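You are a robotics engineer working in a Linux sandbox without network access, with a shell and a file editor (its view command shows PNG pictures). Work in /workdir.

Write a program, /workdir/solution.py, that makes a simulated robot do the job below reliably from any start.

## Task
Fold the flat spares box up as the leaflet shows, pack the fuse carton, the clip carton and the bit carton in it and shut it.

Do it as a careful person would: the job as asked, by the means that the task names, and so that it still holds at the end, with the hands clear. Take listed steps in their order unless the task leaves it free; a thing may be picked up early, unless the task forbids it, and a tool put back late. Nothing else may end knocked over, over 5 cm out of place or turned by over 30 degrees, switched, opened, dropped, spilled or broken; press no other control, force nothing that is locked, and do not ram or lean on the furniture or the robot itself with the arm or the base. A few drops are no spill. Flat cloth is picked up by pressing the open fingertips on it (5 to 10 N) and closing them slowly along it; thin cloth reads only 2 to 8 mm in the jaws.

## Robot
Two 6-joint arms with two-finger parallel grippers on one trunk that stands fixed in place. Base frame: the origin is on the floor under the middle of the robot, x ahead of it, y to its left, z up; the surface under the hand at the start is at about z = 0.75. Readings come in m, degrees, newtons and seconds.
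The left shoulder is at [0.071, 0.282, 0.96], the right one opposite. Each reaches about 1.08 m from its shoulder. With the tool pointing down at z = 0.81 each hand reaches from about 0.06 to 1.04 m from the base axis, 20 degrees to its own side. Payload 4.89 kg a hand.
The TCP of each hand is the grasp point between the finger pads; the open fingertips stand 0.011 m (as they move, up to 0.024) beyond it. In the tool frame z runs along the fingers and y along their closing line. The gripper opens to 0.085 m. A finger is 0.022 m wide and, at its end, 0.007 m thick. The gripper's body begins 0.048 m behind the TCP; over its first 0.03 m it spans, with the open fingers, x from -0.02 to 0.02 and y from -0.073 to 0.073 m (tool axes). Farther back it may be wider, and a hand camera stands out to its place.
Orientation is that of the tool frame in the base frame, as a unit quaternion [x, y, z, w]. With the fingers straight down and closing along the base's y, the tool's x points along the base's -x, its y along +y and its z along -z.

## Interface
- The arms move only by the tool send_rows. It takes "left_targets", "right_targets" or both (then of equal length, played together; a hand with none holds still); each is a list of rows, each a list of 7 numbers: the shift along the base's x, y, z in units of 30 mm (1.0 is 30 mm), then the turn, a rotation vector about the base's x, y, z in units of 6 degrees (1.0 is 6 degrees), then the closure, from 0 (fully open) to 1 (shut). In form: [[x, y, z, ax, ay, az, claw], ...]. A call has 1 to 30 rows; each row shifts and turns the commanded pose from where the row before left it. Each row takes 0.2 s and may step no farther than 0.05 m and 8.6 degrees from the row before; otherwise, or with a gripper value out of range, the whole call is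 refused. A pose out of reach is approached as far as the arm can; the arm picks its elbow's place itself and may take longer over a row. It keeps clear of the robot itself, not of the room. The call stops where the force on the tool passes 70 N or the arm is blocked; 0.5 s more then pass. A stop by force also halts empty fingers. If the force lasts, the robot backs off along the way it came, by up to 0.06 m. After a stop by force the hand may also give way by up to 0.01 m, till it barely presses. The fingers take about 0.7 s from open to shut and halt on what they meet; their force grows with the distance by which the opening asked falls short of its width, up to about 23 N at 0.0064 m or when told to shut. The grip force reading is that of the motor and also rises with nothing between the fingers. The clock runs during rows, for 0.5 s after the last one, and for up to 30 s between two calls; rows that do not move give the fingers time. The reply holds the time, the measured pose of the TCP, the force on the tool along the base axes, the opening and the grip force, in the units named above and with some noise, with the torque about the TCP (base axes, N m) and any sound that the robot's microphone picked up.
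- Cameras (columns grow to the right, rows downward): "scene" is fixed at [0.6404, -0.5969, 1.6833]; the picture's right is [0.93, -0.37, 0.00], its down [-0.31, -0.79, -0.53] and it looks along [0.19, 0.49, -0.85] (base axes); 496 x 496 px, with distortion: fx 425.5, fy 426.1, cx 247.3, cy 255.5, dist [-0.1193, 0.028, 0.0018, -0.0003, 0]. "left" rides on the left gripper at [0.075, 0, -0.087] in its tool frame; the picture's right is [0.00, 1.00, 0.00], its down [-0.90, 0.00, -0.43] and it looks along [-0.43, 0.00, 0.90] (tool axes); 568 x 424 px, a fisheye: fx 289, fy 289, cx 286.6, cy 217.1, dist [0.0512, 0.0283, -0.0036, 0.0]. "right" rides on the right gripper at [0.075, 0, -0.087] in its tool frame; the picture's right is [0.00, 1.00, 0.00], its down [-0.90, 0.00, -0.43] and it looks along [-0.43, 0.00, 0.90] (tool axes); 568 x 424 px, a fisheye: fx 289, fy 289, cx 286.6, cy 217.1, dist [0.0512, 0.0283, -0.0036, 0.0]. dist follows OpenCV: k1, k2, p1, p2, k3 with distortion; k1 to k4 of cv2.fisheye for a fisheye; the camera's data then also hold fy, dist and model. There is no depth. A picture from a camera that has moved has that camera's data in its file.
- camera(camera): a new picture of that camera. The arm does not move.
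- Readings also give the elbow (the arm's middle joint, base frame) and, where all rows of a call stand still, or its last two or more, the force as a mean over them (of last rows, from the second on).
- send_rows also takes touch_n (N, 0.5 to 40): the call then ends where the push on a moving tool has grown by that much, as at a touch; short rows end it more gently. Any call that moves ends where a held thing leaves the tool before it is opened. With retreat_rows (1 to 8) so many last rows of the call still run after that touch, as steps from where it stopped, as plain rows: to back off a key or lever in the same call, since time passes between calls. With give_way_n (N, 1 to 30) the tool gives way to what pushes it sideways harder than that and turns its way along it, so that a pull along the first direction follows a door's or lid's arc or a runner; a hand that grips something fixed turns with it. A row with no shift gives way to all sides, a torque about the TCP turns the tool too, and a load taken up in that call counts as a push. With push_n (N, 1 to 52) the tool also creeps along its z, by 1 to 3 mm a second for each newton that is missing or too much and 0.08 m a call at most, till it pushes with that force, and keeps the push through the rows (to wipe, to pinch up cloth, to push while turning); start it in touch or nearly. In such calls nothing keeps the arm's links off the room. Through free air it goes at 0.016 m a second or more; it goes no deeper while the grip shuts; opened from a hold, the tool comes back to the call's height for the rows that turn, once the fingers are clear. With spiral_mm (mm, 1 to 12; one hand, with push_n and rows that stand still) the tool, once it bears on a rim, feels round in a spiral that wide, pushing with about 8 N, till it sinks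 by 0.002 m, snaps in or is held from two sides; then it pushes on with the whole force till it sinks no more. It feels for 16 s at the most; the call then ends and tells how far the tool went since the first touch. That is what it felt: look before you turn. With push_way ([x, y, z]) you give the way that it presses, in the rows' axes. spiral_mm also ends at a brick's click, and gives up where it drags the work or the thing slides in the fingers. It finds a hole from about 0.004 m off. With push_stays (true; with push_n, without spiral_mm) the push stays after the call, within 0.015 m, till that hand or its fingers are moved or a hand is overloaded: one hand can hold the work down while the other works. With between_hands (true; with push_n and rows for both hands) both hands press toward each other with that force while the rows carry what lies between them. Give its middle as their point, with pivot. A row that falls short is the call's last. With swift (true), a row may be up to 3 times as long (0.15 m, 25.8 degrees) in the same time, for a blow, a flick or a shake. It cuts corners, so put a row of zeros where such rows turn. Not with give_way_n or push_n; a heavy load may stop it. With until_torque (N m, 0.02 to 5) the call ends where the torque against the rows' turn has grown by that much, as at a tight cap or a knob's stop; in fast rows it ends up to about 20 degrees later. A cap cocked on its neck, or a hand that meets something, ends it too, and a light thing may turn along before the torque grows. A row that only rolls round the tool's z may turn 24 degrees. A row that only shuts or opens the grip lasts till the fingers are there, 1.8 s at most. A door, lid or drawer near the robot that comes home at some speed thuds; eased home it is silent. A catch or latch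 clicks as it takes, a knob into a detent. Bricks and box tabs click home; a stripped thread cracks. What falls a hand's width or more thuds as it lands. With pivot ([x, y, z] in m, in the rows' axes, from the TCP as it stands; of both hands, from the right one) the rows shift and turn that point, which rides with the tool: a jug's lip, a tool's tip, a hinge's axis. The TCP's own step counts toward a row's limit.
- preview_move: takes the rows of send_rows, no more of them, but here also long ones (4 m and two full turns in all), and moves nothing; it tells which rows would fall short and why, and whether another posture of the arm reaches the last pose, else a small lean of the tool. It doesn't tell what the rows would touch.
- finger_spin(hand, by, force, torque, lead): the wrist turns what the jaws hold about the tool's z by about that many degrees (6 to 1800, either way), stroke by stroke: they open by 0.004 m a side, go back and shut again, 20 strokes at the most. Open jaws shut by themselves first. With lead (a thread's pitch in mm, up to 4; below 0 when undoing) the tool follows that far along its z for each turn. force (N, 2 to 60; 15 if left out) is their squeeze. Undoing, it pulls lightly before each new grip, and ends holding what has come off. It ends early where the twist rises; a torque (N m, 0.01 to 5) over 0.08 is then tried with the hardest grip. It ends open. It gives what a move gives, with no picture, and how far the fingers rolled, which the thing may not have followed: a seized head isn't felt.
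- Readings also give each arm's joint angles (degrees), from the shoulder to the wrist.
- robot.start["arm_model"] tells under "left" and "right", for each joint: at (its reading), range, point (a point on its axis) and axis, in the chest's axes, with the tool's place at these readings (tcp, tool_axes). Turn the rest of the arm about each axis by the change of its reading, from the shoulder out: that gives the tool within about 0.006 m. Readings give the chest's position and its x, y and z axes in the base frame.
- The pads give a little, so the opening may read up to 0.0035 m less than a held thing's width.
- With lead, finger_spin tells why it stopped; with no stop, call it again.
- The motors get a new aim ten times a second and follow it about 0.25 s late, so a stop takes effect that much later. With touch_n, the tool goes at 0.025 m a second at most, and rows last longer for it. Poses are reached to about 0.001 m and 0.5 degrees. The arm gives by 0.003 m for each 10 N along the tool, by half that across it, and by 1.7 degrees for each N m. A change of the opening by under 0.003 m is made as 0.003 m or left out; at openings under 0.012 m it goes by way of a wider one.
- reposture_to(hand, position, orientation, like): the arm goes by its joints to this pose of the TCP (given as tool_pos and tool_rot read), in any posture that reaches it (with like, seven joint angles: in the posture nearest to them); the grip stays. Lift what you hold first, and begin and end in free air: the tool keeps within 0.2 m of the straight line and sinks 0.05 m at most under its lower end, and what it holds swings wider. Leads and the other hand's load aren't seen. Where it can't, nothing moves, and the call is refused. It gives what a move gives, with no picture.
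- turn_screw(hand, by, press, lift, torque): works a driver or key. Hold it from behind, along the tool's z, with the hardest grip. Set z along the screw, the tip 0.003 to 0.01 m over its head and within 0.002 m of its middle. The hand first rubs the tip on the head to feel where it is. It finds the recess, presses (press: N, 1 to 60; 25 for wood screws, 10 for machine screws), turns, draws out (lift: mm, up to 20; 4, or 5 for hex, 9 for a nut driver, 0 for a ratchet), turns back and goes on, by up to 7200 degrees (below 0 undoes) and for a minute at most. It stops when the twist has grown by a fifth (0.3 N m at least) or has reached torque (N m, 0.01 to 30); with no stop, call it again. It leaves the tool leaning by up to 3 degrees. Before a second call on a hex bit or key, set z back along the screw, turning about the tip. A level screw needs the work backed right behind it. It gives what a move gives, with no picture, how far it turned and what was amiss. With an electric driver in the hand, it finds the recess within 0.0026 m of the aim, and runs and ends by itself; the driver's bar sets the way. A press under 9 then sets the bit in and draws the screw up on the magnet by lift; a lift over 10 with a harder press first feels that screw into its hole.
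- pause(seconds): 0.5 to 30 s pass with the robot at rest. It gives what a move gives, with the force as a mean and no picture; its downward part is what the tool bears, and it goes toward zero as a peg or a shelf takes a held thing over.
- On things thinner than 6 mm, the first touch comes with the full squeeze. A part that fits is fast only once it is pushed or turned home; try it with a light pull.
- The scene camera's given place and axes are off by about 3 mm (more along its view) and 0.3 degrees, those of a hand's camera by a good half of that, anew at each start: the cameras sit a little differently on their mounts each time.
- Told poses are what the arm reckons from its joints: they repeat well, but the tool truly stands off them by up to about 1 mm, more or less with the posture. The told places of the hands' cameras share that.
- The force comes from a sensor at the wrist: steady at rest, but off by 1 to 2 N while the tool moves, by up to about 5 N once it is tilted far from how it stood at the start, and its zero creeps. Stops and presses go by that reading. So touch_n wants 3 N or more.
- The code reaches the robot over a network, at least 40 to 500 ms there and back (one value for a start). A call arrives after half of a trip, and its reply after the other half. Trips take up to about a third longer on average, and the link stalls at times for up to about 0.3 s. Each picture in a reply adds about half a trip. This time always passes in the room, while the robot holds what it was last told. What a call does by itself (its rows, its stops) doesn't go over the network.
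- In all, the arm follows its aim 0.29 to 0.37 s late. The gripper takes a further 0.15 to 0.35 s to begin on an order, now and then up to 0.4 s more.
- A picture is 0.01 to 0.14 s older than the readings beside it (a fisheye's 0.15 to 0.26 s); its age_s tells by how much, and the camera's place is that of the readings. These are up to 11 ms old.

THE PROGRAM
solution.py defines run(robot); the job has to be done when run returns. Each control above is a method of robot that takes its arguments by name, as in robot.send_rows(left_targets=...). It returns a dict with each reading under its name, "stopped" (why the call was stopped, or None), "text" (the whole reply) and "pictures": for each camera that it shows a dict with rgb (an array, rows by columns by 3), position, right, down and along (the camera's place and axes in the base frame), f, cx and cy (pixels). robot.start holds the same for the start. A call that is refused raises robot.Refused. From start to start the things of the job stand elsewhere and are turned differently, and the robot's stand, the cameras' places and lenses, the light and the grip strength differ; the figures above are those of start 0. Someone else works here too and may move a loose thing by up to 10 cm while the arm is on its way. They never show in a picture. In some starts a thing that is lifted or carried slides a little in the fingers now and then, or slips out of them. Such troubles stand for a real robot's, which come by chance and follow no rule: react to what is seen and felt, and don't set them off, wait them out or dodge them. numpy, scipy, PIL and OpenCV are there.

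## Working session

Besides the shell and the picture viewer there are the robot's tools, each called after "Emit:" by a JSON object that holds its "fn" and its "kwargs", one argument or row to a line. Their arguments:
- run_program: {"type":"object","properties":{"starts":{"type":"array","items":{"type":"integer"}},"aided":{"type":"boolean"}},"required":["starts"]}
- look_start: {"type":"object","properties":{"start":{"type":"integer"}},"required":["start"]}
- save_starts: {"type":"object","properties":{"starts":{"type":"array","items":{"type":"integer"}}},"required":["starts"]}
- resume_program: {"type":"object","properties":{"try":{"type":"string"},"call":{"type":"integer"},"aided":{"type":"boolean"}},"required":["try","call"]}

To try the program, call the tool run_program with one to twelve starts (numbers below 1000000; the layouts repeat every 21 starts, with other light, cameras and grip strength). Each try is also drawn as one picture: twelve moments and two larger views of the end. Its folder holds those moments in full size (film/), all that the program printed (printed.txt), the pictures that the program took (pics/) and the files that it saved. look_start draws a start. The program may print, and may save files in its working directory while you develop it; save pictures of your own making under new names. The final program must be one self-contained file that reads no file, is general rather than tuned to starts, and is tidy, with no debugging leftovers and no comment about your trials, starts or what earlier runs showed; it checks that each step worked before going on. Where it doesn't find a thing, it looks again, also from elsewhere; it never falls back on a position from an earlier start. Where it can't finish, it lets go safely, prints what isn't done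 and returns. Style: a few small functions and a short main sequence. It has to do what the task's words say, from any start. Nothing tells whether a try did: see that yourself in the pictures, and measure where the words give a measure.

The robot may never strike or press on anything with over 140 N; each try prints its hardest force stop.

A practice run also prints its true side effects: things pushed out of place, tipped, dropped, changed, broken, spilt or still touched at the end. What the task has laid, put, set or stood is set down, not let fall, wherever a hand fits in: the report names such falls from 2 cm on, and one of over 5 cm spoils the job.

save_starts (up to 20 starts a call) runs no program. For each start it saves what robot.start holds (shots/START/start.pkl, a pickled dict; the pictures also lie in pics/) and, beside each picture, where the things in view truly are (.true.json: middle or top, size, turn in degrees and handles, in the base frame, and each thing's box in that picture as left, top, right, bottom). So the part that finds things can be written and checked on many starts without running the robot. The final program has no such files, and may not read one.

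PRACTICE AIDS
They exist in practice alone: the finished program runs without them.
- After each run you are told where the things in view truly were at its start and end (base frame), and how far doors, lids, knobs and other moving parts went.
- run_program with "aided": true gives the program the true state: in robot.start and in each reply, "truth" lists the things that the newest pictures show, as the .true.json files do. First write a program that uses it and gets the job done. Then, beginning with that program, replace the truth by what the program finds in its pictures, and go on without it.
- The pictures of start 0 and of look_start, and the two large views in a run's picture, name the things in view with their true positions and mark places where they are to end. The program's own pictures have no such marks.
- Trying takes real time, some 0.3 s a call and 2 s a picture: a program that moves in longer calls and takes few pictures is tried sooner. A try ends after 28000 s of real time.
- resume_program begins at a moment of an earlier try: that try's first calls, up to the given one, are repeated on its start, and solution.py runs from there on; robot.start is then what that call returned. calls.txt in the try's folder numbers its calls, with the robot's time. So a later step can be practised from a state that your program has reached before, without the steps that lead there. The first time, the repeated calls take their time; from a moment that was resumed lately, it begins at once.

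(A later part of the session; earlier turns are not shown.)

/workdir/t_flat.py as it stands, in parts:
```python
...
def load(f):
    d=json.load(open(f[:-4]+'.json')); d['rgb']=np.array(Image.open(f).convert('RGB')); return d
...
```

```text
truly, at the start (base frame, m): flat spares box middle [0.696, -0.068, 0.751], turned -19.0 degrees; fuse carton middle [0.837, 0.339, 0.769], turned 94.0 degrees; flat spares box inside top [0.697, -0.066, 0.753], turned -19.0 degrees; clip carton middle [0.756, 0.328, 0.769], turned 98.0 degrees; bit carton middle [0.675, 0.317, 0.768], turned 102.0 degrees; flat spares box left front ear middle [0.554, -0.138, 0.751], turned to -0.0 degrees (shut 90.0, open 0.0); spares board middle [0.756, 0.328, 0.754], turned 98.0 degrees; flat spares box left side middle [0.591, -0.031, 0.751], turned to 0.0 degrees (shut 90.0, open 0.0); flat spares box front wall middle [0.659, -0.173, 0.751], turned to -0.0 degrees (shut 90.0, open 0.0); flat spares box wall top middle [0.65, -0.199, 0.751], turned to -0.0 degrees (shut 90.0, open 0.0); steel parts dish middle [0.73, 0.69, 0.762], turned -90.0 degrees; flat spares box inner wall middle [0.641, -0.225, 0.751], turned to -0.0 degrees (shut 90.0, open 0.0); flat spares box left back ear middle [0.628, 0.073, 0.751], turned to 0.0 degrees (shut 90.0, open 0.0); flat spares box right front ear middle [0.764, -0.211, 0.751], turned to -0.0 degrees (shut 90.0, open 0.0); flat spares box left lid wing middle [0.673, 0.173, 0.751], turned to 0.0 degrees (shut 90.0, open 0.0); flat spares box back wall middle [0.733, 0.037, 0.751], turned to -0.0 degrees (shut 90.0, open 0.0)
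truly, at the end (base frame, m): flat spares box right lid wing middle [0.692, 0.001, 0.781], turned to 95.6 degrees (shut 90.0, open 0.0); flat spares box left lid wing middle [0.663, -0.156, 0.781], turned to 96.4 degrees (shut 90.0, open 0.0); flat spares box right side middle [0.697, 0.007, 0.776], turned to 90.1 degrees (shut 90.0, open 0.0); flat spares box left side middle [0.666, -0.163, 0.776], turned to 90.0 degrees (shut 90.0, open 0.0); flat spares box lid middle [0.675, -0.077, 0.8], turned to 92.7 degrees (shut 90.0, open 0.0); flat spares box wall top middle [0.764, -0.093, 0.801], turned to 81.6 degrees (shut 90.0, open 0.0); flat spares box lid flap middle [0.756, -0.092, 0.78], turned to 87.0 degrees (shut 90.0, open 0.0); flat spares box inner wall middle [0.76, -0.093, 0.777], turned to 97.4 degrees (shut 90.0, open 0.0); flat spares box front wall middle [0.767, -0.094, 0.776], turned to 89.5 degrees (shut 90.0, open 0.0); flat spares box back wall middle [0.595, -0.062, 0.776], turned to 87.5 degrees (shut 90.0, open 0.0); big cross-head screwdriver middle [0.845, -0.425, 0.76], turned -72.0 degrees; spares board middle [0.756, 0.328, 0.754], turned 98.0 degrees; mains tester screwdriver middle [0.914, -0.419, 0.756], turned -61.0 degrees; tester flag label middle [0.905, -0.445, 0.754], turned to 4.0 degrees (shut 0.0, open 170.0); toolbox latch middle [0.991, -0.439, 0.81], turned to 160.0 degrees (shut 0.0, open 160.0)
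truly, parts that move: flat spares box left front ear turns from 90 (shut) to 0 (open) degrees: -0 at the start, -68.3 to 145.3 on the way, 89.6 at the end; flat spares box left side turns from 90 (shut) to 0 (open) degrees: 0 at the start, 0 to 157.7 on the way, 90 at the end; flat spares box front wall turns from 90 (shut) to 0 (open) degrees: -0 at the start, -1.3 to 90.5 on the way, 89.5 at the end; flat spares box wall top turns from 90 (shut) to 0 (open) degrees: -0 at the start, -0 to 97.3 on the way, 81.6 at the end; flat spares box inner wall turns from 90 (shut) to 0 (open) degrees: -0 at the start, -0 to 109.9 on the way, 97.4 at the end; flat spares box left back ear turns from 90 (shut) to 0 (open) degrees: 0 at the start, -68.3 to 158.1 on the way, 90 at the end; flat spares box right front ear turns from 90 (shut) to 0 (open) degrees: -0 at the start, -69 to 146.4 on the way, 89.6 at the end; flat spares box left lid wing turns from 90 (shut) to 0 (open) degrees: 0 at the start, 0 to 163.9 on the way, 96.4 at the end
The box is folded, packed and shut.

start 119: the program ran to its end; ended at 575 s after 234 calls; force stops 0; side effects: none; picture: runs/061_start119/film.png
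truly, at the start (base frame, m): flat spares box middle [0.727, -0.243, 0.751], turned 19.0 degrees; fuse carton middle [0.607, 0.162, 0.769], turned -103.0 degrees; flat spares box inside top [0.727, -0.242, 0.753], turned 19.0 degrees; clip carton middle [0.688, 0.149, 0.769], turned -99.0 degrees; bit carton middle [0.769, 0.136, 0.768], turned -95.0 degrees; flat spares box left front ear middle [0.659, -0.386, 0.751], turned to -0.0 degrees (shut 90.0, open 0.0); spares board middle [0.688, 0.149, 0.754], turned -99.0 degrees; flat spares box lid flap middle [0.623, 0.058, 0.751], turned to 0.0 degrees (shut 90.0, open 0.0); flat spares box front wall middle [0.764, -0.348, 0.751], turned to -0.0 degrees (shut 90.0, open 0.0); flat spares box wall top middle [0.773, -0.375, 0.751], turned to -0.0 degrees (shut 90.0, open 0.0); flat spares box inner wall middle [0.782, -0.401, 0.751], turned to -0.0 degrees (shut 90.0, open 0.0); flat spares box left side middle [0.622, -0.279, 0.751], turned to 0.0 degrees (shut 90.0, open 0.0); flat spares box lid middle [0.657, -0.038, 0.751], turned to 0.0 degrees (shut 90.0, open 0.0); flat spares box right front ear middle [0.869, -0.313, 0.751], turned to -0.0 degrees (shut 90.0, open 0.0); flat spares box left lid wing middle [0.56, -0.068, 0.751], turned to 0.0 degrees (shut 90.0, open 0.0); flat spares box right lid wing middle [0.751, -0.002, 0.751], turned to 0.0 degrees (shut 90.0, open 0.0)
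truly, at the end (base frame, m): flat spares box right lid wing middle [0.694, 0.004, 0.782], turned to 96.9 degrees (shut 90.0, open 0.0); flat spares box left lid wing middle [0.664, -0.153, 0.782], turned to 95.3 degrees (shut 90.0, open 0.0); flat spares box right side middle [0.699, 0.01, 0.776], turned to 89.8 degrees (shut 90.0, open 0.0); flat spares box left side middle [0.667, -0.16, 0.776], turned to 89.8 degrees (shut 90.0, open 0.0); flat spares box lid middle [0.676, -0.074, 0.8], turned to 92.5 degrees (shut 90.0, open 0.0); flat spares box wall top middle [0.765, -0.091, 0.801], turned to 82.2 degrees (shut 90.0, open 0.0); spares board middle [0.688, 0.149, 0.754], turned -99.0 degrees; flat spares box inner wall middle [0.761, -0.09, 0.777], turned to 96.9 degrees (shut 90.0, open 0.0); flat spares box back wall middle [0.597, -0.059, 0.776], turned to 87.4 degrees (shut 90.0, open 0.0); flat spares box front wall middle [0.768, -0.091, 0.776], turned to 89.5 degrees (shut 90.0, open 0.0)
truly, parts that move: flat spares box left front ear turns from 90 (shut) to 0 (open) degrees: -0 at the start, -69.2 to 146.2 on the way, 89.6 at the end; flat spares box lid flap turns from 90 (shut) to 0 (open) degrees: 0 at the start, 0 to 105.9 on the way, 87.1 at the end; flat spares box front wall turns from 90 (shut) to 0 (open) degrees: -0 at the start, -1.4 to 90.5 on the way, 89.5 at the end; flat spares box wall top turns from 90 (shut) to 0 (open) degrees: -0 at the start, -0.1 to 97.6 on the way, 82.2 at the end; flat spares box inner wall turns from 90 (shut) to 0 (open) degrees: -0 at the start, -0 to 100.8 on the way, 96.9 at the end; flat spares box left side turns from 90 (shut) to 0 (open) degrees: 0 at the start, 0 to 158 on the way, 89.8 at the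 end; flat spares box lid turns from 90 (shut) to 0 (open) degrees: 0 at the start, -0.2 to 92.5 on the way, 92.5 at the end; flat spares box right front ear turns from 90 (shut) to 0 (open) degrees: -0 at the start, -66.2 to 147.7 on the way, 89.6 at the end
The box is folded, packed and shut.

start 120: the program ran to its end; ended at 552 s after 236 calls; force stops 0; side effects: none; picture: runs/061_start120/film.png
truly, at the start (base frame, m): flat spares box middle [0.837, -0.13, 0.751], turned 25.0 degrees; fuse carton middle [0.878, 0.335, 0.769], turned 101.0 degrees; flat spares box inside top [0.836, -0.128, 0.753], turned 25.0 degrees; clip carton middle [0.799, 0.314, 0.769], turned 105.0 degrees; bit carton middle [0.719, 0.292, 0.768], turned 109.0 degrees; spares board middle [0.799, 0.314, 0.754], turned 105.0 degrees; flat spares box left back ear middle [0.689, -0.077, 0.751], turned to 0.0 degrees (shut 90.0, open 0.0); flat spares box left side middle [0.736, -0.177, 0.751], turned to 0.0 degrees (shut 90.0, open 0.0); flat spares box lid flap middle [0.701, 0.159, 0.751], turned to 0.0 degrees (shut 90.0, open 0.0); steel parts dish middle [0.83, 0.64, 0.762], turned -90.0 degrees; flat spares box left lid wing middle [0.651, 0.027, 0.751], turned to 0.0 degrees (shut 90.0, open 0.0); flat spares box left front ear middle [0.784, -0.279, 0.751], turned to -0.0 degrees (shut 90.0, open 0.0); flat spares box right lid wing middle [0.834, 0.113, 0.751], turned to 0.0 degrees (shut 90.0, open 0.0); flat spares box back wall middle [0.789, -0.029, 0.751], turned to -0.0 degrees (shut 90.0, open 0.0); flat spares box lid middle [0.744, 0.067, 0.751], turned to -0.0 degrees (shut 90.0, open 0.0)
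truly, at the end (base frame, m): flat spares box left lid wing middle [0.727, -0.154, 0.781], turned to 97.1 degrees (shut 90.0, open 0.0); flat spares box right lid wing middle [0.757, 0.004, 0.781], turned to 93.2 degrees (shut 90.0, open 0.0); flat spares box left side middle [0.73, -0.161, 0.776], turned to 90.0 degrees (shut 90.0, open 0.0); flat spares box right side middle [0.761, 0.009, 0.776], turned to 90.3 degrees (shut 90.0, open 0.0); flat spares box lid middle [0.738, -0.075, 0.8], turned to 92.6 degrees (shut 90.0, open 0.0); flat spares box wall top middle [0.828, -0.092, 0.801], turned to 81.3 degrees (shut 90.0, open 0.0); flat spares box inner wall middle [0.824, -0.091, 0.777], turned to 97.8 degrees (shut 90.0, open 0.0); flat spares box front wall middle [0.831, -0.092, 0.776], turned to 89.5 degrees (shut 90.0, open 0.0); flat spares box back wall middle [0.659, -0.06, 0.776], turned to 87.4 degrees (shut 90.0, open 0.0); spares board middle [0.799, 0.314, 0.754], turned 105.0 degrees; big cross-head screwdriver middle [0.945, -0.475, 0.76], turned -72.0 degrees
truly, parts that move: flat spares box left back ear turns from 90 (shut) to 0 (open) degrees: 0 at the start, -60.4 to 160.3 on the way, 89.4 at the end; flat spares box left side turns from 90 (shut) to 0 (open) degrees: 0 at the start, 0 to 155.4 on the way, 90 at the end; flat spares box lid flap turns from 90 (shut) to 0 (open) degrees: 0 at the start, 0 to 102 on the way, 87 at the end; flat spares box left lid wing turns from 90 (shut) to 0 (open) degrees: 0 at the start, 0 to 165.3 on the way, 97.1 at the end; flat spares box left front ear turns from 90 (shut) to 0 (open) degrees: -0 at the start, -60.4 to 147.9 on the way, 89.6 at the end; flat spares box right lid wing turns from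 90 (shut) to 0 (open) degrees: 0 at the start, 0 to 158.9 on the way, 93.2 at the end; flat spares box back wall turns from 90 (shut) to 0 (open) degrees: -0 at the start, -1.7 to 90.5 on the way, 87.4 at the end; flat spares box lid turns from 90 (shut) to 0 (open) degrees: -0 at the start, -1.7 to 92.6 on the way, 92.6 at the end
The box is folded, packed and shut.

start 121: the program ran to its end; ended at 551 s after 232 calls; force stops 0; side effects: none; picture: runs/061_start121/film.png
truly, at the start (base frame, m): flat spares box middle [0.679, -0.065, 0.751], turned -42.0 degrees; fuse carton middle [0.792, 0.296, 0.769], turned 62.0 degrees; flat spares box inside top [0.68, -0.064, 0.753], turned -42.0 degrees; clip carton middle [0.717, 0.329, 0.769], turned 66.0 degrees; bit carton middle [0.642, 0.362, 0.768], turned 70.0 degrees; flat spares box wall top middle [0.586, -0.168, 0.751], turned to -0.0 degrees (shut 90.0, open 0.0); flat spares box left front ear middle [0.521, -0.074, 0.751], turned to -0.0 degrees (shut 90.0, open 0.0); flat spares box front wall middle [0.604, -0.148, 0.751], turned to -0.0 degrees (shut 90.0, open 0.0); flat spares box inner wall middle [0.567, -0.189, 0.751], turned to -0.0 degrees (shut 90.0, open 0.0); steel parts dish middle [0.68, 0.64, 0.762], turned -90.0 degrees; spares board middle [0.717, 0.329, 0.754], turned 66.0 degrees; flat spares box left side middle [0.597, 0.009, 0.751], turned to 0.0 degrees (shut 90.0, open 0.0); flat spares box right front ear middle [0.686, -0.223, 0.751], turned to -0.0 degrees (shut 90.0, open 0.0); flat spares box right side middle [0.761, -0.14, 0.751], turned to 0.0 degrees (shut 90.0, open 0.0); flat spares box left back ear middle [0.671, 0.091, 0.751],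 turned to 0.0 degrees (shut 90.0, open 0.0); flat spares box back wall middle [0.754, 0.017, 0.751], turned to -0.0 degrees (shut 90.0, open 0.0)
truly, at the end (base frame, m): flat spares box right lid wing middle [0.692, 0.004, 0.781], turned to 95.8 degrees (shut 90.0, open 0.0); flat spares box left lid wing middle [0.664, -0.153, 0.782], turned to 97.4 degrees (shut 90.0, open 0.0); flat spares box right side middle [0.697, 0.01, 0.776], turned to 89.9 degrees (shut 90.0, open 0.0); flat spares box left side middle [0.666, -0.161, 0.776], turned to 89.9 degrees (shut 90.0, open 0.0); flat spares box lid middle [0.675, -0.074, 0.8], turned to 92.6 degrees (shut 90.0, open 0.0); flat spares box wall top middle [0.764, -0.091, 0.801], turned to 81.9 degrees (shut 90.0, open 0.0); flat spares box inner wall middle [0.76, -0.09, 0.777], turned to 97.2 degrees (shut 90.0, open 0.0); flat spares box front wall middle [0.767, -0.091, 0.776], turned to 89.5 degrees (shut 90.0, open 0.0); flat spares box back wall middle [0.596, -0.06, 0.776], turned to 87.4 degrees (shut 90.0, open 0.0); big cross-head screwdriver middle [0.795, -0.475, 0.76], turned -72.0 degrees; spares board middle [0.717, 0.329, 0.754], turned 66.0 degrees; mains tester screwdriver middle [0.864, -0.469, 0.756], turned -61.0 degrees; tester flag label middle [0.855, -0.495, 0.754], turned to 4.0 degrees (shut 0.0, open 170.0); toolbox latch middle [0.941, -0.489, 0.81], turned to 160.0 degrees (shut 0.0, open 160.0); left tray link middle [1.058, -0.357, 0.851], turned to 120.0 degrees (shut 0.0, open 120.0)
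truly, parts that move: flat spares box wall top turns from 90 (shut) to 0 (open) degrees: -0 at the start, -0.1 to 97.7 on the way, 81.9 at the end; flat spares box left front ear turns from 90 (shut) to 0 (open) degrees: -0 at the start, -68.5 to 149.3 on the way, 89.6 at the end; flat spares box front wall turns from 90 (shut) to 0 (open) degrees: -0 at the start, -1.3 to 90.5 on the way, 89.5 at the end; flat spares box inner wall turns from 90 (shut) to 0 (open) degrees: -0 at the start, -0 to 109.5 on the way, 97.2 at the end; flat spares box left side turns from 90 (shut) to 0 (open) degrees: 0 at the start, 0 to 157.8 on the way, 89.9 at the end; flat spares box right front ear turns from 90 (shut) to 0 (open) degrees: -0 at the start, -71.4 to 147 on the way, 89.6 at the end; flat spares box right side turns from 90 (shut) to 0 (open) degrees: 0 at the start, 0 to 158.7 on the way, 89.9 at the end; flat spares box left back ear turns from 90 (shut) to 0 (open) degrees: 0 at the start, -68.4 to 158.5 on the way, 89.4 at the end
The box is folded, packed and shut.

start 122: the program ran to its end; ended at 546 s after 233 calls; force stops 0; side effects: none; picture: runs/061_start122/film.png
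truly, at the start (base frame, m): flat spares box middle [0.671, -0.169, 0.751], turned -71.0 degrees; fuse carton middle [0.64, 0.218, 0.769], turned -62.0 degrees; flat spares box inside top [0.673, -0.169, 0.753], turned -71.0 degrees; clip carton middle [0.709, 0.262, 0.769], turned -58.0 degrees; bit carton middle [0.778, 0.305, 0.768], turned -54.0 degrees; spares board middle [0.709, 0.262, 0.754], turned -58.0 degrees; flat spares box front wall middle [0.566, -0.206, 0.751], turned to -0.0 degrees (shut 90.0, open 0.0); flat spares box left front ear middle [0.529, -0.101, 0.751], turned to -0.0 degrees (shut 90.0, open 0.0); flat spares box wall top middle [0.539, -0.215, 0.751], turned to -0.0 degrees (shut 90.0, open 0.0); flat spares box inner wall middle [0.513, -0.224, 0.751], turned to -0.0 degrees (shut 90.0, open 0.0); flat spares box left side middle [0.635, -0.064, 0.751], turned to -0.0 degrees (shut 90.0, open 0.0); flat spares box right front ear middle [0.601, -0.311, 0.751], turned to -0.0 degrees (shut 90.0, open 0.0); flat spares box right side middle [0.707, -0.275, 0.751], turned to -0.0 degrees (shut 90.0, open 0.0); steel parts dish middle [0.68, 0.64, 0.762], turned -90.0 degrees; flat spares box back wall middle [0.776, -0.133, 0.751], turned to -0.0 degrees (shut 90.0, open 0.0); flat spares box left back ear middle [0.74, -0.029, 0.751], turned to 0.0 degrees (shut 90.0, open 0.0)
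truly, at the end (base frame, m): flat spares box right lid wing middle [0.693, 0.003, 0.781], turned to 96.2 degrees (shut 90.0, open 0.0); flat spares box left lid wing middle [0.664, -0.154, 0.782], turned to 96.8 degrees (shut 90.0, open 0.0); flat spares box right side middle [0.698, 0.009, 0.776], turned to 90.1 degrees (shut 90.0, open 0.0); flat spares box left side middle [0.666, -0.161, 0.776], turned to 89.8 degrees (shut 90.0, open 0.0); flat spares box lid middle [0.675, -0.075, 0.8], turned to 92.6 degrees (shut 90.0, open 0.0); flat spares box wall top middle [0.764, -0.092, 0.801], turned to 81.6 degrees (shut 90.0, open 0.0); flat spares box lid flap middle [0.756, -0.09, 0.78], turned to 87.1 degrees (shut 90.0, open 0.0); flat spares box inner wall middle [0.761, -0.091, 0.777], turned to 97.5 degrees (shut 90.0, open 0.0); flat spares box front wall middle [0.768, -0.092, 0.776], turned to 89.5 degrees (shut 90.0, open 0.0); flat spares box back wall middle [0.596, -0.06, 0.776], turned to 87.4 degrees (shut 90.0, open 0.0); spares board middle [0.709, 0.262, 0.754], turned -58.0 degrees; big cross-head screwdriver middle [0.795, -0.475, 0.76], turned -72.0 degrees; mains tester screwdriver middle [0.864, -0.469, 0.756], turned -61.0 degrees; tester flag label middle [0.855, -0.495, 0.754], turned to 4.0 degrees (shut 0.0, open 170.0); toolbox latch middle [0.941, -0.489, 0.81], turned to 160.0 degrees (shut 0.0, open 160.0); left tray link middle [1.058, -0.357, 0.851], turned to 120.0 degrees (shut 0.0, open 120.0)
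truly, parts that move: flat spares box front wall turns from 90 (shut) to 0 (open) degrees: -0 at the start, -1.4 to 90.6 on the way, 89.5 at the end; flat spares box left front ear turns from 90 (shut) to 0 (open) degrees: -0 at the start, -66.7 to 146.5 on the way, 89.6 at the end; flat spares box wall top turns from 90 (shut) to 0 (open) degrees: -0 at the start, -0 to 97.4 on the way, 81.6 at the end; flat spares box inner wall turns from 90 (shut) to 0 (open) degrees: -0 at the start, -0 to 109.9 on the way, 97.5 at the end; flat spares box left side turns from 90 (shut) to 0 (open) degrees: -0 at the start, -0 to 157.3 on the way, 89.8 at the end; flat spares box right front ear turns from 90 (shut) to 0 (open) degrees: -0 at the start, -70.7 to 144.9 on the way, 89.6 at the end; flat spares box right side turns from 90 (shut) to 0 (open) degrees: -0 at the start, -0 to 158.4 on the way, 90.1 at the end; flat spares box back wall turns from 90 (shut) to 0 (open) degrees: -0 at the start, -1.3 to 90.5 on the way, 87.4 at the end
The box is folded, packed and shut.

start 124: the program ran to its end; ended at 584 s after 263 calls; force stops 0; side effects: none; picture: runs/061_start124/film.png
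truly, at the start (base frame, m): flat spares box middle [0.765, -0.051, 0.751], turned 143.0 degrees; fuse carton middle [0.682, 0.278, 0.769], turned -123.0 degrees; flat spares box inside top [0.764, -0.053, 0.753], turned 143.0 degrees; clip carton middle [0.754, 0.239, 0.769], turned -119.0 degrees; bit carton middle [0.826, 0.2, 0.768], turned -115.0 degrees; flat spares box right lid wing middle [0.552, -0.168, 0.751], turned to 0.0 degrees (shut 90.0, open 0.0); flat spares box right back ear middle [0.61, -0.074, 0.751], turned to 0.0 degrees (shut 90.0, open 0.0); flat spares box lid middle [0.635, -0.226, 0.751], turned to -0.0 degrees (shut 90.0, open 0.0); flat spares box back wall middle [0.699, -0.141, 0.751], turned to -0.0 degrees (shut 90.0, open 0.0); flat spares box right side middle [0.676, 0.015, 0.751], turned to 0.0 degrees (shut 90.0, open 0.0); flat spares box lid flap middle [0.575, -0.307, 0.751], turned to 0.0 degrees (shut 90.0, open 0.0); spares board middle [0.754, 0.239, 0.754], turned -119.0 degrees; flat spares box left lid wing middle [0.715, -0.288, 0.751], turned to 0.0 degrees (shut 90.0, open 0.0); flat spares box left back ear middle [0.788, -0.206, 0.751], turned to 0.0 degrees (shut 90.0, open 0.0); flat spares box right front ear middle [0.743, 0.105, 0.751], turned to -0.0 degrees (shut 90.0, open 0.0); flat spares box left side middle [0.854, -0.117, 0.751], turned to -0.0 degrees (shut 90.0, open 0.0)
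truly, at the end (base frame, m): flat spares box right lid wing middle [0.707, 0.004, 0.781], turned to 95.0 degrees (shut 90.0, open 0.0); flat spares box left lid wing middle [0.677, -0.153, 0.781], turned to 96.2 degrees (shut 90.0, open 0.0); flat spares box left side middle [0.679, -0.161, 0.776], turned to 89.9 degrees (shut 90.0, open 0.0); flat spares box right side middle [0.712, 0.009, 0.776], turned to 90.1 degrees (shut 90.0, open 0.0); flat spares box lid middle [0.689, -0.074, 0.8], turned to 92.7 degrees (shut 90.0, open 0.0); flat spares box wall top middle [0.778, -0.091, 0.801], turned to 82.0 degrees (shut 90.0, open 0.0); flat spares box inner wall middle [0.774, -0.09, 0.777], turned to 97.1 degrees (shut 90.0, open 0.0); flat spares box front wall middle [0.781, -0.092, 0.776], turned to 89.5 degrees (shut 90.0, open 0.0); flat spares box back wall middle [0.609, -0.059, 0.776], turned to 87.5 degrees (shut 90.0, open 0.0); spares board middle [0.754, 0.239, 0.754], turned -119.0 degrees
truly, parts that move: flat spares box right lid wing turns from 90 (shut) to 0 (open) degrees: 0 at the start, 0 to 161.8 on the way, 95 at the end; flat spares box right back ear turns from 90 (shut) to 0 (open) degrees: 0 at the start, -69.5 to 159.2 on the way, 89.5 at the end; flat spares box lid turns from 90 (shut) to 0 (open) degrees: -0 at the start, -1.9 to 92.7 on the way, 92.7 at the end; flat spares box back wall turns from 90 (shut) to 0 (open) degrees: -0 at the start, -1.7 to 90.5 on the way, 87.5 at the end; flat spares box right side turns from 90 (shut) to 0 (open) degrees: 0 at the start, 0 to 158.1 on the way, 90.1 at the end; flat spares box lid flap turns from 90 (shut) to 0 (open) degrees: 0 at the start, 0 to 102.3 on the way, 87 at the end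; flat spares box left lid wing turns from 90 (shut) to 0 (open) degrees: 0 at the start, 0 to 163.8 on the way, 96.2 at the end; flat spares box left back ear turns from 90 (shut) to 0 (open) degrees: 0 at the start, -67.7 to 159.3 on the way, 89.4 at the end
Trying to pack the bit carton: the bit carton is not in the fingers.
The box is folded, packed and shut.
```

```bash
cd /workdir; python3 - <<'E'
import glob,os
from PIL import Image,ImageDraw
ds=sorted(glob.glob('runs/061_*'))
W,H=260,220
sheet=Image.new('RGB',(W*6,H*4))
for i,d in enumerate(ds):
    fs=sorted(glob.glob(d+'/pics/*_right.png'))
    for j,f in enumerate(fs[-2:]):
        im=Image.open(f).convert('RGB').crop((170,100,430,320))
        ImageDraw.Draw(im).text((3,3),d[-3:]+(' packed',' end')[j],fill=(255,255,0))
        sheet.paste(im,((i%3*2+j)*W,i//3*H))
sheet.save('v/final061.png')
E
python3 - <<'E'
import re
for r in ('058_start105','058_start107','058_start109','058_start111','061_start124','061_start122'):
    L=[l.split() for l in open(f'/workdir/runs/{r}/calls.txt')]
    s=''; t0=0
    for n,t,_,k in [l[:4] for l in L if l[0].isdigit()]:
        if int(n)>160: s+=('c' if k=='camera' else f' {n}:{float(t)-t0:.1f}')
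        t0=float(t)
    print(r,s,'\n')
E
```

```text
058_start105  161:2.8 162:2.2 163:1.8 164:1.8 165:1.2 166:4.2cc 169:3.4cc 172:3.5 173:3.0c 175:1.7 176:3.5 177:2.8 178:1.4 179:1.1 180:2.0 181:3.4cc 184:3.5cc 187:2.6 188:3.0c 190:1.6 191:3.5 192:2.9 193:1.2 194:3.1 195:4.5 196:1.8 197:3.2cc 200:3.7cc 203:2.6 204:3.0c 206:2.3 207:3.5 208:2.8 209:1.2 210:3.0 211:4.4 212:1.8 213:3.1cc 216:3.8cc 219:3.5 220:3.0c 222:1.7 223:3.5 224:2.8 225:1.2 226:3.0 227:4.5 228:1.7 229:3.9cc 232:3.3 233:2.8 234:2.4 235:1.2 236:5.0 237:6.8 238:6.4 239:1.8 240:1.2 241:4.8 242:2.8 243:4.4 244:2.4 245:2.3 246:2.8 247:2.0 248:3.8cc 

058_start107  161:1.8 162:1.1 163:4.2cc 166:3.3cc 169:2.6 170:3.1c 172:1.6 173:3.4 174:2.9 175:1.1 176:3.6 177:4.3 178:1.8 179:3.1cc 182:3.4cc 185:2.5 186:3.0c 188:1.6 189:3.5 190:2.8 191:1.2 192:3.1 193:4.4 194:1.8 195:3.1cc 198:3.5cc 201:2.7 202:2.9c 204:1.6 205:3.5 206:2.1 207:1.2 208:1.0 209:1.9 210:3.0cc 213:3.2cc 216:2.5 217:3.0c 219:1.6 220:3.4 221:2.2 222:2.1 223:3.2cc 226:3.4cc 229:2.6 230:3.0c 232:1.6 233:3.5 234:2.2 235:1.1 236:2.9 237:4.4 238:1.8 239:2.9cc 242:3.3 243:2.7 244:2.6 245:1.1 246:5.0 247:6.7 248:6.4 249:1.7 250:1.2 251:4.7 252:2.8 253:4.3 254:2.4 255:2.3 256:2.7 257:2.0 258:3.7cc 

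058_start109  161:2.4 162:1.7 163:1.2 164:4.1cc 167:3.4cc 170:2.5 171:3.1c 173:1.5 174:3.5 175:2.8 176:1.1 177:3.2 178:4.4 179:1.7 180:3.2cc 183:3.8cc 186:2.8 187:3.0c 189:1.6 190:3.2 191:1.6 192:3.0 193:2.2 194:2.0 195:2.7cc 198:3.5cc 201:2.5 202:3.0c 204:1.6 205:3.5 206:2.7 207:1.2 208:2.9 209:4.4 210:1.7 211:3.1cc 214:3.6cc 217:2.5 218:2.9c 220:1.6 221:3.5 222:2.7 223:1.4 224:0.9 225:1.9 226:2.8cc 229:3.5cc 232:2.6 233:2.9c 235:1.7 236:3.5 237:2.7 238:1.2 239:2.7 240:4.3 241:1.8 242:2.9cc 245:3.4 246:2.8 247:2.3 248:1.2 249:4.9 250:6.7 251:6.4 252:1.8 253:1.1 254:4.8 255:2.7 256:4.3 257:2.4 258:2.3 259:2.8 260:1.9 261:3.7cc 

058_start111  161:6.0 162:2.9 163:5.4cc 166:2.7cc 169:3.2 170:3.4 171:2.8 172:2.4 173:2.7 174:1.8 175:1.2 176:4.1cc 179:3.4cc 182:2.5 183:3.6c 185:1.6 186:3.4 187:2.2 188:1.3 189:3.6 190:2.2 191:2.0 192:2.9cc 195:3.5cc 198:2.6 199:3.2c 201:1.7 202:3.5 203:2.8 204:1.2 205:2.6 206:3.9 207:1.8 208:3.2cc 211:3.5cc 214:2.5 215:3.8c 217:1.6 218:3.5 219:2.9 220:1.1 221:4.6 222:4.4 223:1.8 224:3.2cc 227:3.6cc 230:2.6 231:3.7c 233:1.6 234:3.5 235:2.2 236:1.2 237:4.5 238:4.5 239:1.8 240:3.0cc 243:3.3 244:2.8 245:2.3 246:1.2 247:4.9 248:6.8 249:6.4 250:1.8 251:1.1 252:4.8 253:2.8 254:4.4 255:2.4 256:2.4 257:2.7 258:2.0 259:3.8cc 

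061_start124  161:5.2 162:5.0 163:6.1 164:2.8 165:5.2cc 168:2.6cc 171:3.1 172:3.3 173:2.6 174:2.3 175:2.4 176:1.7 177:1.1 178:4.0cc 181:3.1cc 184:2.5 185:2.8c 187:1.5 188:3.4 189:2.6 190:1.1 191:3.3 192:4.2 193:1.7 194:3.0cc 197:3.5cc 200:2.4 201:2.9c 203:1.5 204:3.4 205:2.6 206:1.1 207:2.9 208:4.2 209:1.7 210:3.1cc 213:3.5cc 216:2.4 217:2.9c 219:1.5 220:3.4 221:2.1 222:1.0 223:1.3 224:1.9 225:1.8 226:2.7cc 229:3.3cc 232:2.3 233:2.9c 235:1.4 236:3.4 237:2.1 238:1.0 239:2.3 240:4.4 241:1.6 242:3.1cc 245:3.1 246:2.7 247:2.2 248:1.1 249:5.1 250:6.6 251:6.3 252:1.6 253:1.1 254:4.7 255:2.6 256:4.3 257:2.2 258:2.3 259:2.7 260:1.8 261:3.7cc 

061_start122  161:1.9 162:1.7 163:1.1 164:4.1cc 167:3.4cc 170:2.8 171:2.9c 173:1.6 174:3.4 175:2.7 176:1.2 177:3.1 178:4.3 179:1.8 180:3.1cc 183:3.5cc 186:2.4 187:3.0c 189:1.5 190:3.5 191:2.1 192:1.1 193:3.1 194:4.4 195:1.7 196:3.1cc 199:3.4cc 202:2.4 203:3.2c 205:1.6 206:3.4 207:2.8 208:1.1 209:3.1 210:4.3 211:1.7 212:2.9cc 215:3.1 216:2.8 217:2.3 218:1.1 219:5.3 220:6.7 221:6.3 222:1.8 223:1.1 224:4.7 225:2.7 226:4.3 227:2.3 228:2.3 229:2.7 230:2.0 231:3.7cc 
```

View /workdir/v/final061.png

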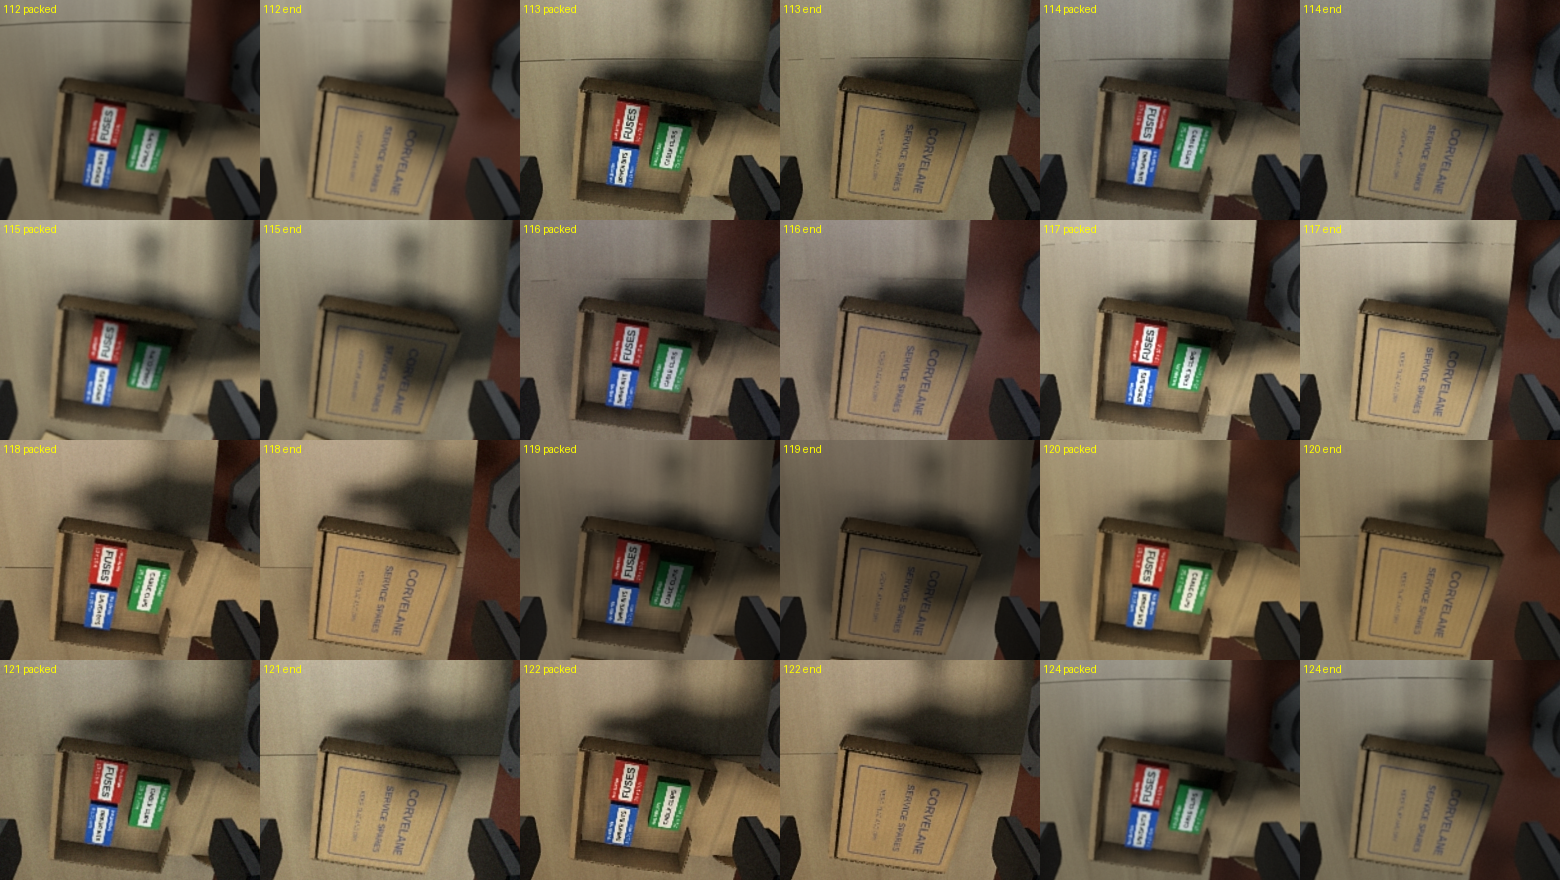

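```bash
cd /workdir && python3 - <<'E'
import glob,os,json
from PIL import Image,ImageDraw
rows=[]
for r in ('058_start107','058_start109','061_start124'):
    fs=sorted(glob.glob(f'runs/{r}/pics/*_left.png'))
    # hover pictures: left pictures without a right partner
    hv=[f for f in fs if not os.path.exists(f'runs/{r}/pics/{int(os.path.basename(f)[:3])+1:03d}_right.png') and int(os.path.basename(f)[:3])>100]
    print(r,[(os.path.basename(f),[round(x*1000) for x in json.load(open(f[:-4]+'.json'))['position']]) for f in hv])
    rows.append((r,hv))
W,H=320,239
sheet=Image.new('RGB',(W*5,H*3))
for i,(r,hv) in enumerate(rows):
    for j,f in enumerate(hv[:5]):
        im=Image.open(f).convert('RGB').resize((W,H)); ImageDraw.Draw(im).text((3,3),r[-3:]+' '+os.path.basename(f),fill=(255,255,0)); sheet.paste(im,(j*W,i*H))
sheet.save('v/hov.png')
E
```

```text
058_start107 [('208_left.png', [633, 378, 959]), ('225_left.png', [712, 374, 959]), ('242_left.png', [791, 366, 958]), ('258_left.png', [788, 367, 958]), ('272_left.png', [701, 376, 958])]
058_start109 [('208_left.png', [851, 290, 958]), ('225_left.png', [764, 305, 958]), ('241_left.png', [822, 294, 958]), ('258_left.png', [680, 316, 958]), ('274_left.png', [681, 314, 958])]
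061_start124 [('222_left.png', [720, 340, 957]), ('239_left.png', [787, 304, 959]), ('256_left.png', [857, 266, 957]), ('273_left.png', [832, 238, 958])]
```

View /workdir/v/hov.png

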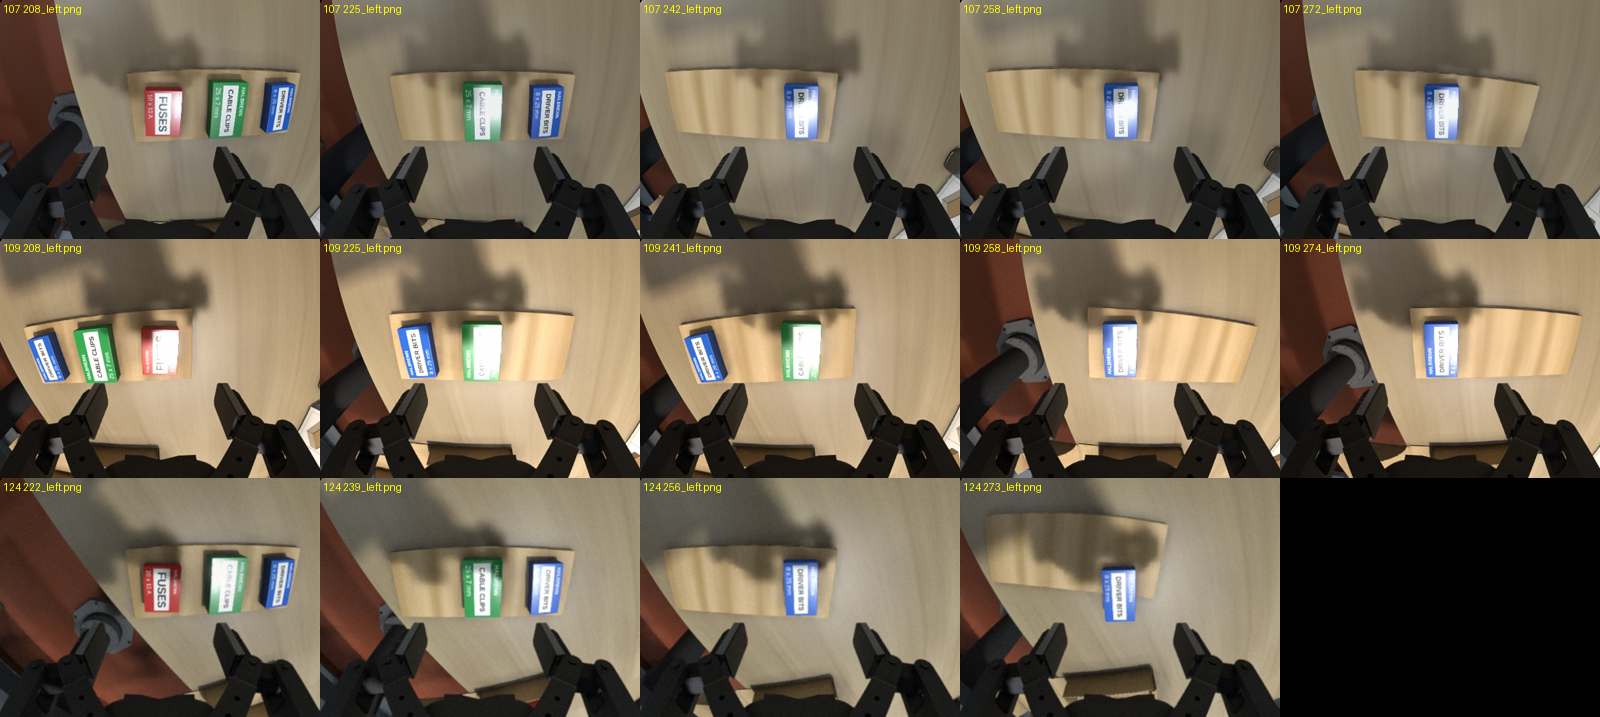

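```bash
cd /workdir; cmp solution.py old/solution_final2.py
```

```text
(no output)
```

Emit:
{"fn": "run_program", "kwargs": {
  "starts": [123,125,126,127,128,129,130,131,132,133,134,135]
}}

```text
start 123: the program ran to its end; ended at 604 s after 245 calls; force stops 0; side effects: none; picture: runs/062_start123/film.png
truly, at the start (base frame, m): flat spares box middle [0.839, -0.047, 0.751], turned 156.0 degrees; fuse carton middle [0.696, 0.302, 0.769], turned -77.0 degrees; flat spares box inside top [0.838, -0.049, 0.753], turned 156.0 degrees; clip carton middle [0.775, 0.326, 0.769], turned -73.0 degrees; bit carton middle [0.853, 0.351, 0.768], turned -69.0 degrees; steel parts dish middle [0.78, 0.64, 0.762], turned -90.0 degrees; spares board middle [0.775, 0.326, 0.754], turned -73.0 degrees; flat spares box right back ear middle [0.693, -0.104, 0.751], turned to 0.0 degrees (shut 90.0, open 0.0); flat spares box right lid wing middle [0.658, -0.209, 0.751], turned to 0.0 degrees (shut 90.0, open 0.0); flat spares box right side middle [0.737, -0.003, 0.751], turned to -0.0 degrees (shut 90.0, open 0.0); flat spares box back wall middle [0.794, -0.149, 0.751], turned to -0.0 degrees (shut 90.0, open 0.0); flat spares box lid middle [0.751, -0.246, 0.751], turned to -0.0 degrees (shut 90.0, open 0.0); flat spares box right front ear middle [0.782, 0.1, 0.751], turned to -0.0 degrees (shut 90.0, open 0.0); flat spares box lid flap middle [0.711, -0.339, 0.751], turned to 0.0 degrees (shut 90.0, open 0.0); screw practice block middle [0.97, 0.65, 0.767], turned -90.0 degrees
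truly, at the end (base frame, m): flat spares box right lid wing middle [0.709, 0.005, 0.782], turned to 93.4 degrees (shut 90.0, open 0.0); flat spares box left lid wing middle [0.68, -0.153, 0.782], turned to 97.2 degrees (shut 90.0, open 0.0); flat spares box right side middle [0.714, 0.009, 0.776], turned to 90.1 degrees (shut 90.0, open 0.0); flat spares box left side middle [0.682, -0.161, 0.776], turned to 89.8 degrees (shut 90.0, open 0.0); flat spares box lid middle [0.691, -0.074, 0.801], turned to 92.4 degrees (shut 90.0, open 0.0); flat spares box wall top middle [0.78, -0.091, 0.801], turned to 81.4 degrees (shut 90.0, open 0.0); flat spares box lid flap middle [0.772, -0.089, 0.781], turned to 87.2 degrees (shut 90.0, open 0.0); flat spares box inner wall middle [0.777, -0.09, 0.777], turned to 97.6 degrees (shut 90.0, open 0.0); flat spares box front wall middle [0.784, -0.092, 0.776], turned to 89.5 degrees (shut 90.0, open 0.0); flat spares box back wall middle [0.612, -0.06, 0.776], turned to 87.4 degrees (shut 90.0, open 0.0); spares board middle [0.775, 0.326, 0.754], turned -73.0 degrees; big cross-head screwdriver middle [0.895, -0.475, 0.76], turned -72.0 degrees
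truly, parts that move: flat spares box right back ear turns from 90 (shut) to 0 (open) degrees: 0 at the start, -69.8 to 157.1 on the way, 89.7 at the end; flat spares box right lid wing turns from 90 (shut) to 0 (open) degrees: 0 at the start, 0 to 158.9 on the way, 93.4 at the end; flat spares box right side turns from 90 (shut) to 0 (open) degrees: -0 at the start, -0 to 158.2 on the way, 90.1 at the end; flat spares box back wall turns from 90 (shut) to 0 (open) degrees: -0 at the start, -1.5 to 90.5 on the way, 87.4 at the end; flat spares box lid turns from 90 (shut) to 0 (open) degrees: -0 at the start, -1.4 to 92.4 on the way, 92.4 at the end; flat spares box right front ear turns from 90 (shut) to 0 (open) degrees: -0 at the start, -69.9 to 144.6 on the way, 89.6 at the end; flat spares box lid flap turns from 90 (shut) to 0 (open) degrees: 0 at the start, 0 to 106.1 on the way, 87.2 at the end; flat spares box left lid wing turns from 90 (shut) to 0 (open) degrees: 0 at the start, 0 to 165.1 on the way, 97.2 at the end
The box is folded, packed and shut.

start 125: the program ran to its end; ended at 548 s after 232 calls; force stops 0; side effects: none; picture: runs/062_start125/film.png
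truly, at the start (base frame, m): flat spares box middle [0.662, -0.221, 0.751], turned -76.0 degrees; fuse carton middle [0.748, 0.234, 0.769], turned 93.0 degrees; flat spares box inside top [0.664, -0.221, 0.753], turned -76.0 degrees; clip carton middle [0.667, 0.224, 0.769], turned 97.0 degrees; bit carton middle [0.585, 0.214, 0.768], turned 101.0 degrees; flat spares box inner wall middle [0.501, -0.263, 0.751], turned to -0.0 degrees (shut 90.0, open 0.0); flat spares box wall top middle [0.527, -0.256, 0.751], turned to -0.0 degrees (shut 90.0, open 0.0); flat spares box front wall middle [0.554, -0.249, 0.751], turned to -0.0 degrees (shut 90.0, open 0.0); flat spares box left front ear middle [0.525, -0.142, 0.751], turned to -0.0 degrees (shut 90.0, open 0.0); flat spares box right front ear middle [0.581, -0.357, 0.751], turned to -0.0 degrees (shut 90.0, open 0.0); spares board middle [0.667, 0.224, 0.754], turned 97.0 degrees; flat spares box left side middle [0.634, -0.114, 0.751], turned to -0.0 degrees (shut 90.0, open 0.0); flat spares box right side middle [0.69, -0.329, 0.751], turned to -0.0 degrees (shut 90.0, open 0.0); flat spares box back wall middle [0.77, -0.194, 0.751], turned to -0.0 degrees (shut 90.0, open 0.0); flat spares box left back ear middle [0.741, -0.086, 0.751], turned to 0.0 degrees (shut 90.0, open 0.0); flat spares box right back ear middle [0.797, -0.301, 0.751], turned to 0.0 degrees (shut 90.0, open 0.0)
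truly, at the end (base frame, m): flat spares box right lid wing middle [0.693, 0.004, 0.782], turned to 95.0 degrees (shut 90.0, open 0.0); flat spares box left lid wing middle [0.663, -0.153, 0.782], turned to 97.6 degrees (shut 90.0, open 0.0); flat spares box left side middle [0.666, -0.161, 0.776], turned to 90.0 degrees (shut 90.0, open 0.0); flat spares box right side middle [0.698, 0.009, 0.776], turned to 90.0 degrees (shut 90.0, open 0.0); flat spares box lid middle [0.675, -0.074, 0.801], turned to 92.4 degrees (shut 90.0, open 0.0); flat spares box wall top middle [0.764, -0.091, 0.801], turned to 82.4 degrees (shut 90.0, open 0.0); flat spares box inner wall middle [0.76, -0.09, 0.777], turned to 96.7 degrees (shut 90.0, open 0.0); flat spares box front wall middle [0.767, -0.092, 0.776], turned to 89.5 degrees (shut 90.0, open 0.0); flat spares box back wall middle [0.595, -0.059, 0.776], turned to 87.4 degrees (shut 90.0, open 0.0); spares board middle [0.667, 0.224, 0.754], turned 97.0 degrees; big cross-head screwdriver middle [0.795, -0.525, 0.76], turned -72.0 degrees; mains tester screwdriver middle [0.864, -0.519, 0.756], turned -61.0 degrees
truly, parts that move: flat spares box inner wall turns from 90 (shut) to 0 (open) degrees: -0 at the start, -0 to 100 on the way, 96.7 at the end; flat spares box wall top turns from 90 (shut) to 0 (open) degrees: -0 at the start, -0 to 97.4 on the way, 82.4 at the end; flat spares box front wall turns from 90 (shut) to 0 (open) degrees: -0 at the start, -1.3 to 90.5 on the way, 89.5 at the end; flat spares box left front ear turns from 90 (shut) to 0 (open) degrees: -0 at the start, -68.1 to 150.8 on the way, 89.6 at the end; flat spares box right front ear turns from 90 (shut) to 0 (open) degrees: -0 at the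 start, -72.9 to 145.2 on the way, 89.6 at the end; flat spares box left side turns from 90 (shut) to 0 (open) degrees: -0 at the start, -0 to 157.7 on the way, 90 at the end; flat spares box right side turns from 90 (shut) to 0 (open) degrees: -0 at the start, -0 to 159.1 on the way, 90 at the end; flat spares box back wall turns from 90 (shut) to 0 (open) degrees: -0 at the start, -1 to 90.5 on the way, 87.4 at the end
The box is folded, packed and shut.

start 126: the program ran to its end; ended at 652 s after 232 calls; force stops 0; side effects: none; picture: runs/062_start126/film.png
truly, at the start (base frame, m): flat spares box middle [0.644, -0.203, 0.751], turned -26.0 degrees; fuse carton middle [0.633, 0.207, 0.769], turned -74.0 degrees; flat spares box inside top [0.644, -0.201, 0.753], turned -26.0 degrees; clip carton middle [0.71, 0.235, 0.769], turned -70.0 degrees; bit carton middle [0.787, 0.264, 0.768], turned -66.0 degrees; flat spares box right front ear middle [0.693, -0.353, 0.751], turned to -0.0 degrees (shut 90.0, open 0.0); flat spares box right side middle [0.743, -0.252, 0.751], turned to 0.0 degrees (shut 90.0, open 0.0); flat spares box front wall middle [0.594, -0.303, 0.751], turned to -0.0 degrees (shut 90.0, open 0.0); flat spares box wall top middle [0.582, -0.328, 0.751], turned to -0.0 degrees (shut 90.0, open 0.0); spares board middle [0.71, 0.235, 0.754], turned -70.0 degrees; flat spares box inner wall middle [0.57, -0.352, 0.751], turned to -0.0 degrees (shut 90.0, open 0.0); flat spares box right back ear middle [0.792, -0.153, 0.751], turned to 0.0 degrees (shut 90.0, open 0.0); flat spares box back wall middle [0.693, -0.103, 0.751], turned to -0.0 degrees (shut 90.0, open 0.0); big cross-head screwdriver middle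 [0.795, -0.575, 0.76], turned -72.0 degrees; flat spares box left front ear middle [0.494, -0.255, 0.751], turned to -0.0 degrees (shut 90.0, open 0.0); steel parts dish middle [0.68, 0.54, 0.762], turned -90.0 degrees
truly, at the end (base frame, m): flat spares box right lid wing middle [0.693, 0.004, 0.781], turned to 97.1 degrees (shut 90.0, open 0.0); flat spares box left lid wing middle [0.664, -0.153, 0.781], turned to 96.2 degrees (shut 90.0, open 0.0); flat spares box right side middle [0.699, 0.01, 0.776], turned to 89.9 degrees (shut 90.0, open 0.0); flat spares box left side middle [0.666, -0.16, 0.776], turned to 89.9 degrees (shut 90.0, open 0.0); flat spares box lid middle [0.675, -0.074, 0.8], turned to 92.7 degrees (shut 90.0, open 0.0); flat spares box wall top middle [0.765, -0.091, 0.801], turned to 81.4 degrees (shut 90.0, open 0.0); flat spares box inner wall middle [0.761, -0.09, 0.777], turned to 97.6 degrees (shut 90.0, open 0.0); flat spares box front wall middle [0.768, -0.091, 0.776], turned to 89.5 degrees (shut 90.0, open 0.0); flat spares box back wall middle [0.596, -0.059, 0.776], turned to 87.5 degrees (shut 90.0, open 0.0); spares board middle [0.71, 0.235, 0.754], turned -70.0 degrees; big cross-head screwdriver middle [0.795, -0.575, 0.76], turned -72.0 degrees
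truly, parts that move: flat spares box right front ear turns from 90 (shut) to 0 (open) degrees: -0 at the start, -69.5 to 146.4 on the way, 89.6 at the end; flat spares box right side turns from 90 (shut) to 0 (open) degrees: 0 at the start, 0 to 158.1 on the way, 89.9 at the end; flat spares box front wall turns from 90 (shut) to 0 (open) degrees: -0 at the start, -1.3 to 90.5 on the way, 89.5 at the end; flat spares box wall top turns from 90 (shut) to 0 (open) degrees: -0 at the start, -0 to 97.6 on the way, 81.4 at the end; flat spares box inner wall turns from 90 (shut) to 0 (open) degrees: -0 at the start, -0 to 109.6 on the way, 97.6 at the end; flat spares box right back ear turns from 90 (shut) to 0 (open) degrees: 0 at the start, -69.5 to 157.5 on the way, 89.4 at the end; flat spares box back wall turns from 90 (shut) to 0 (open) degrees: -0 at the start, -0.7 to 90.5 on the way, 87.5 at the end; flat spares box left front ear turns from 90 (shut) to 0 (open) degrees: -0 at the start, -69.4 to 147.7 on the way, 89.6 at the end
The box is folded, packed and shut.

start 127: the program ran to its end; ended at 645 s after 234 calls; force stops 0; side effects: none; picture: runs/062_start127/film.png
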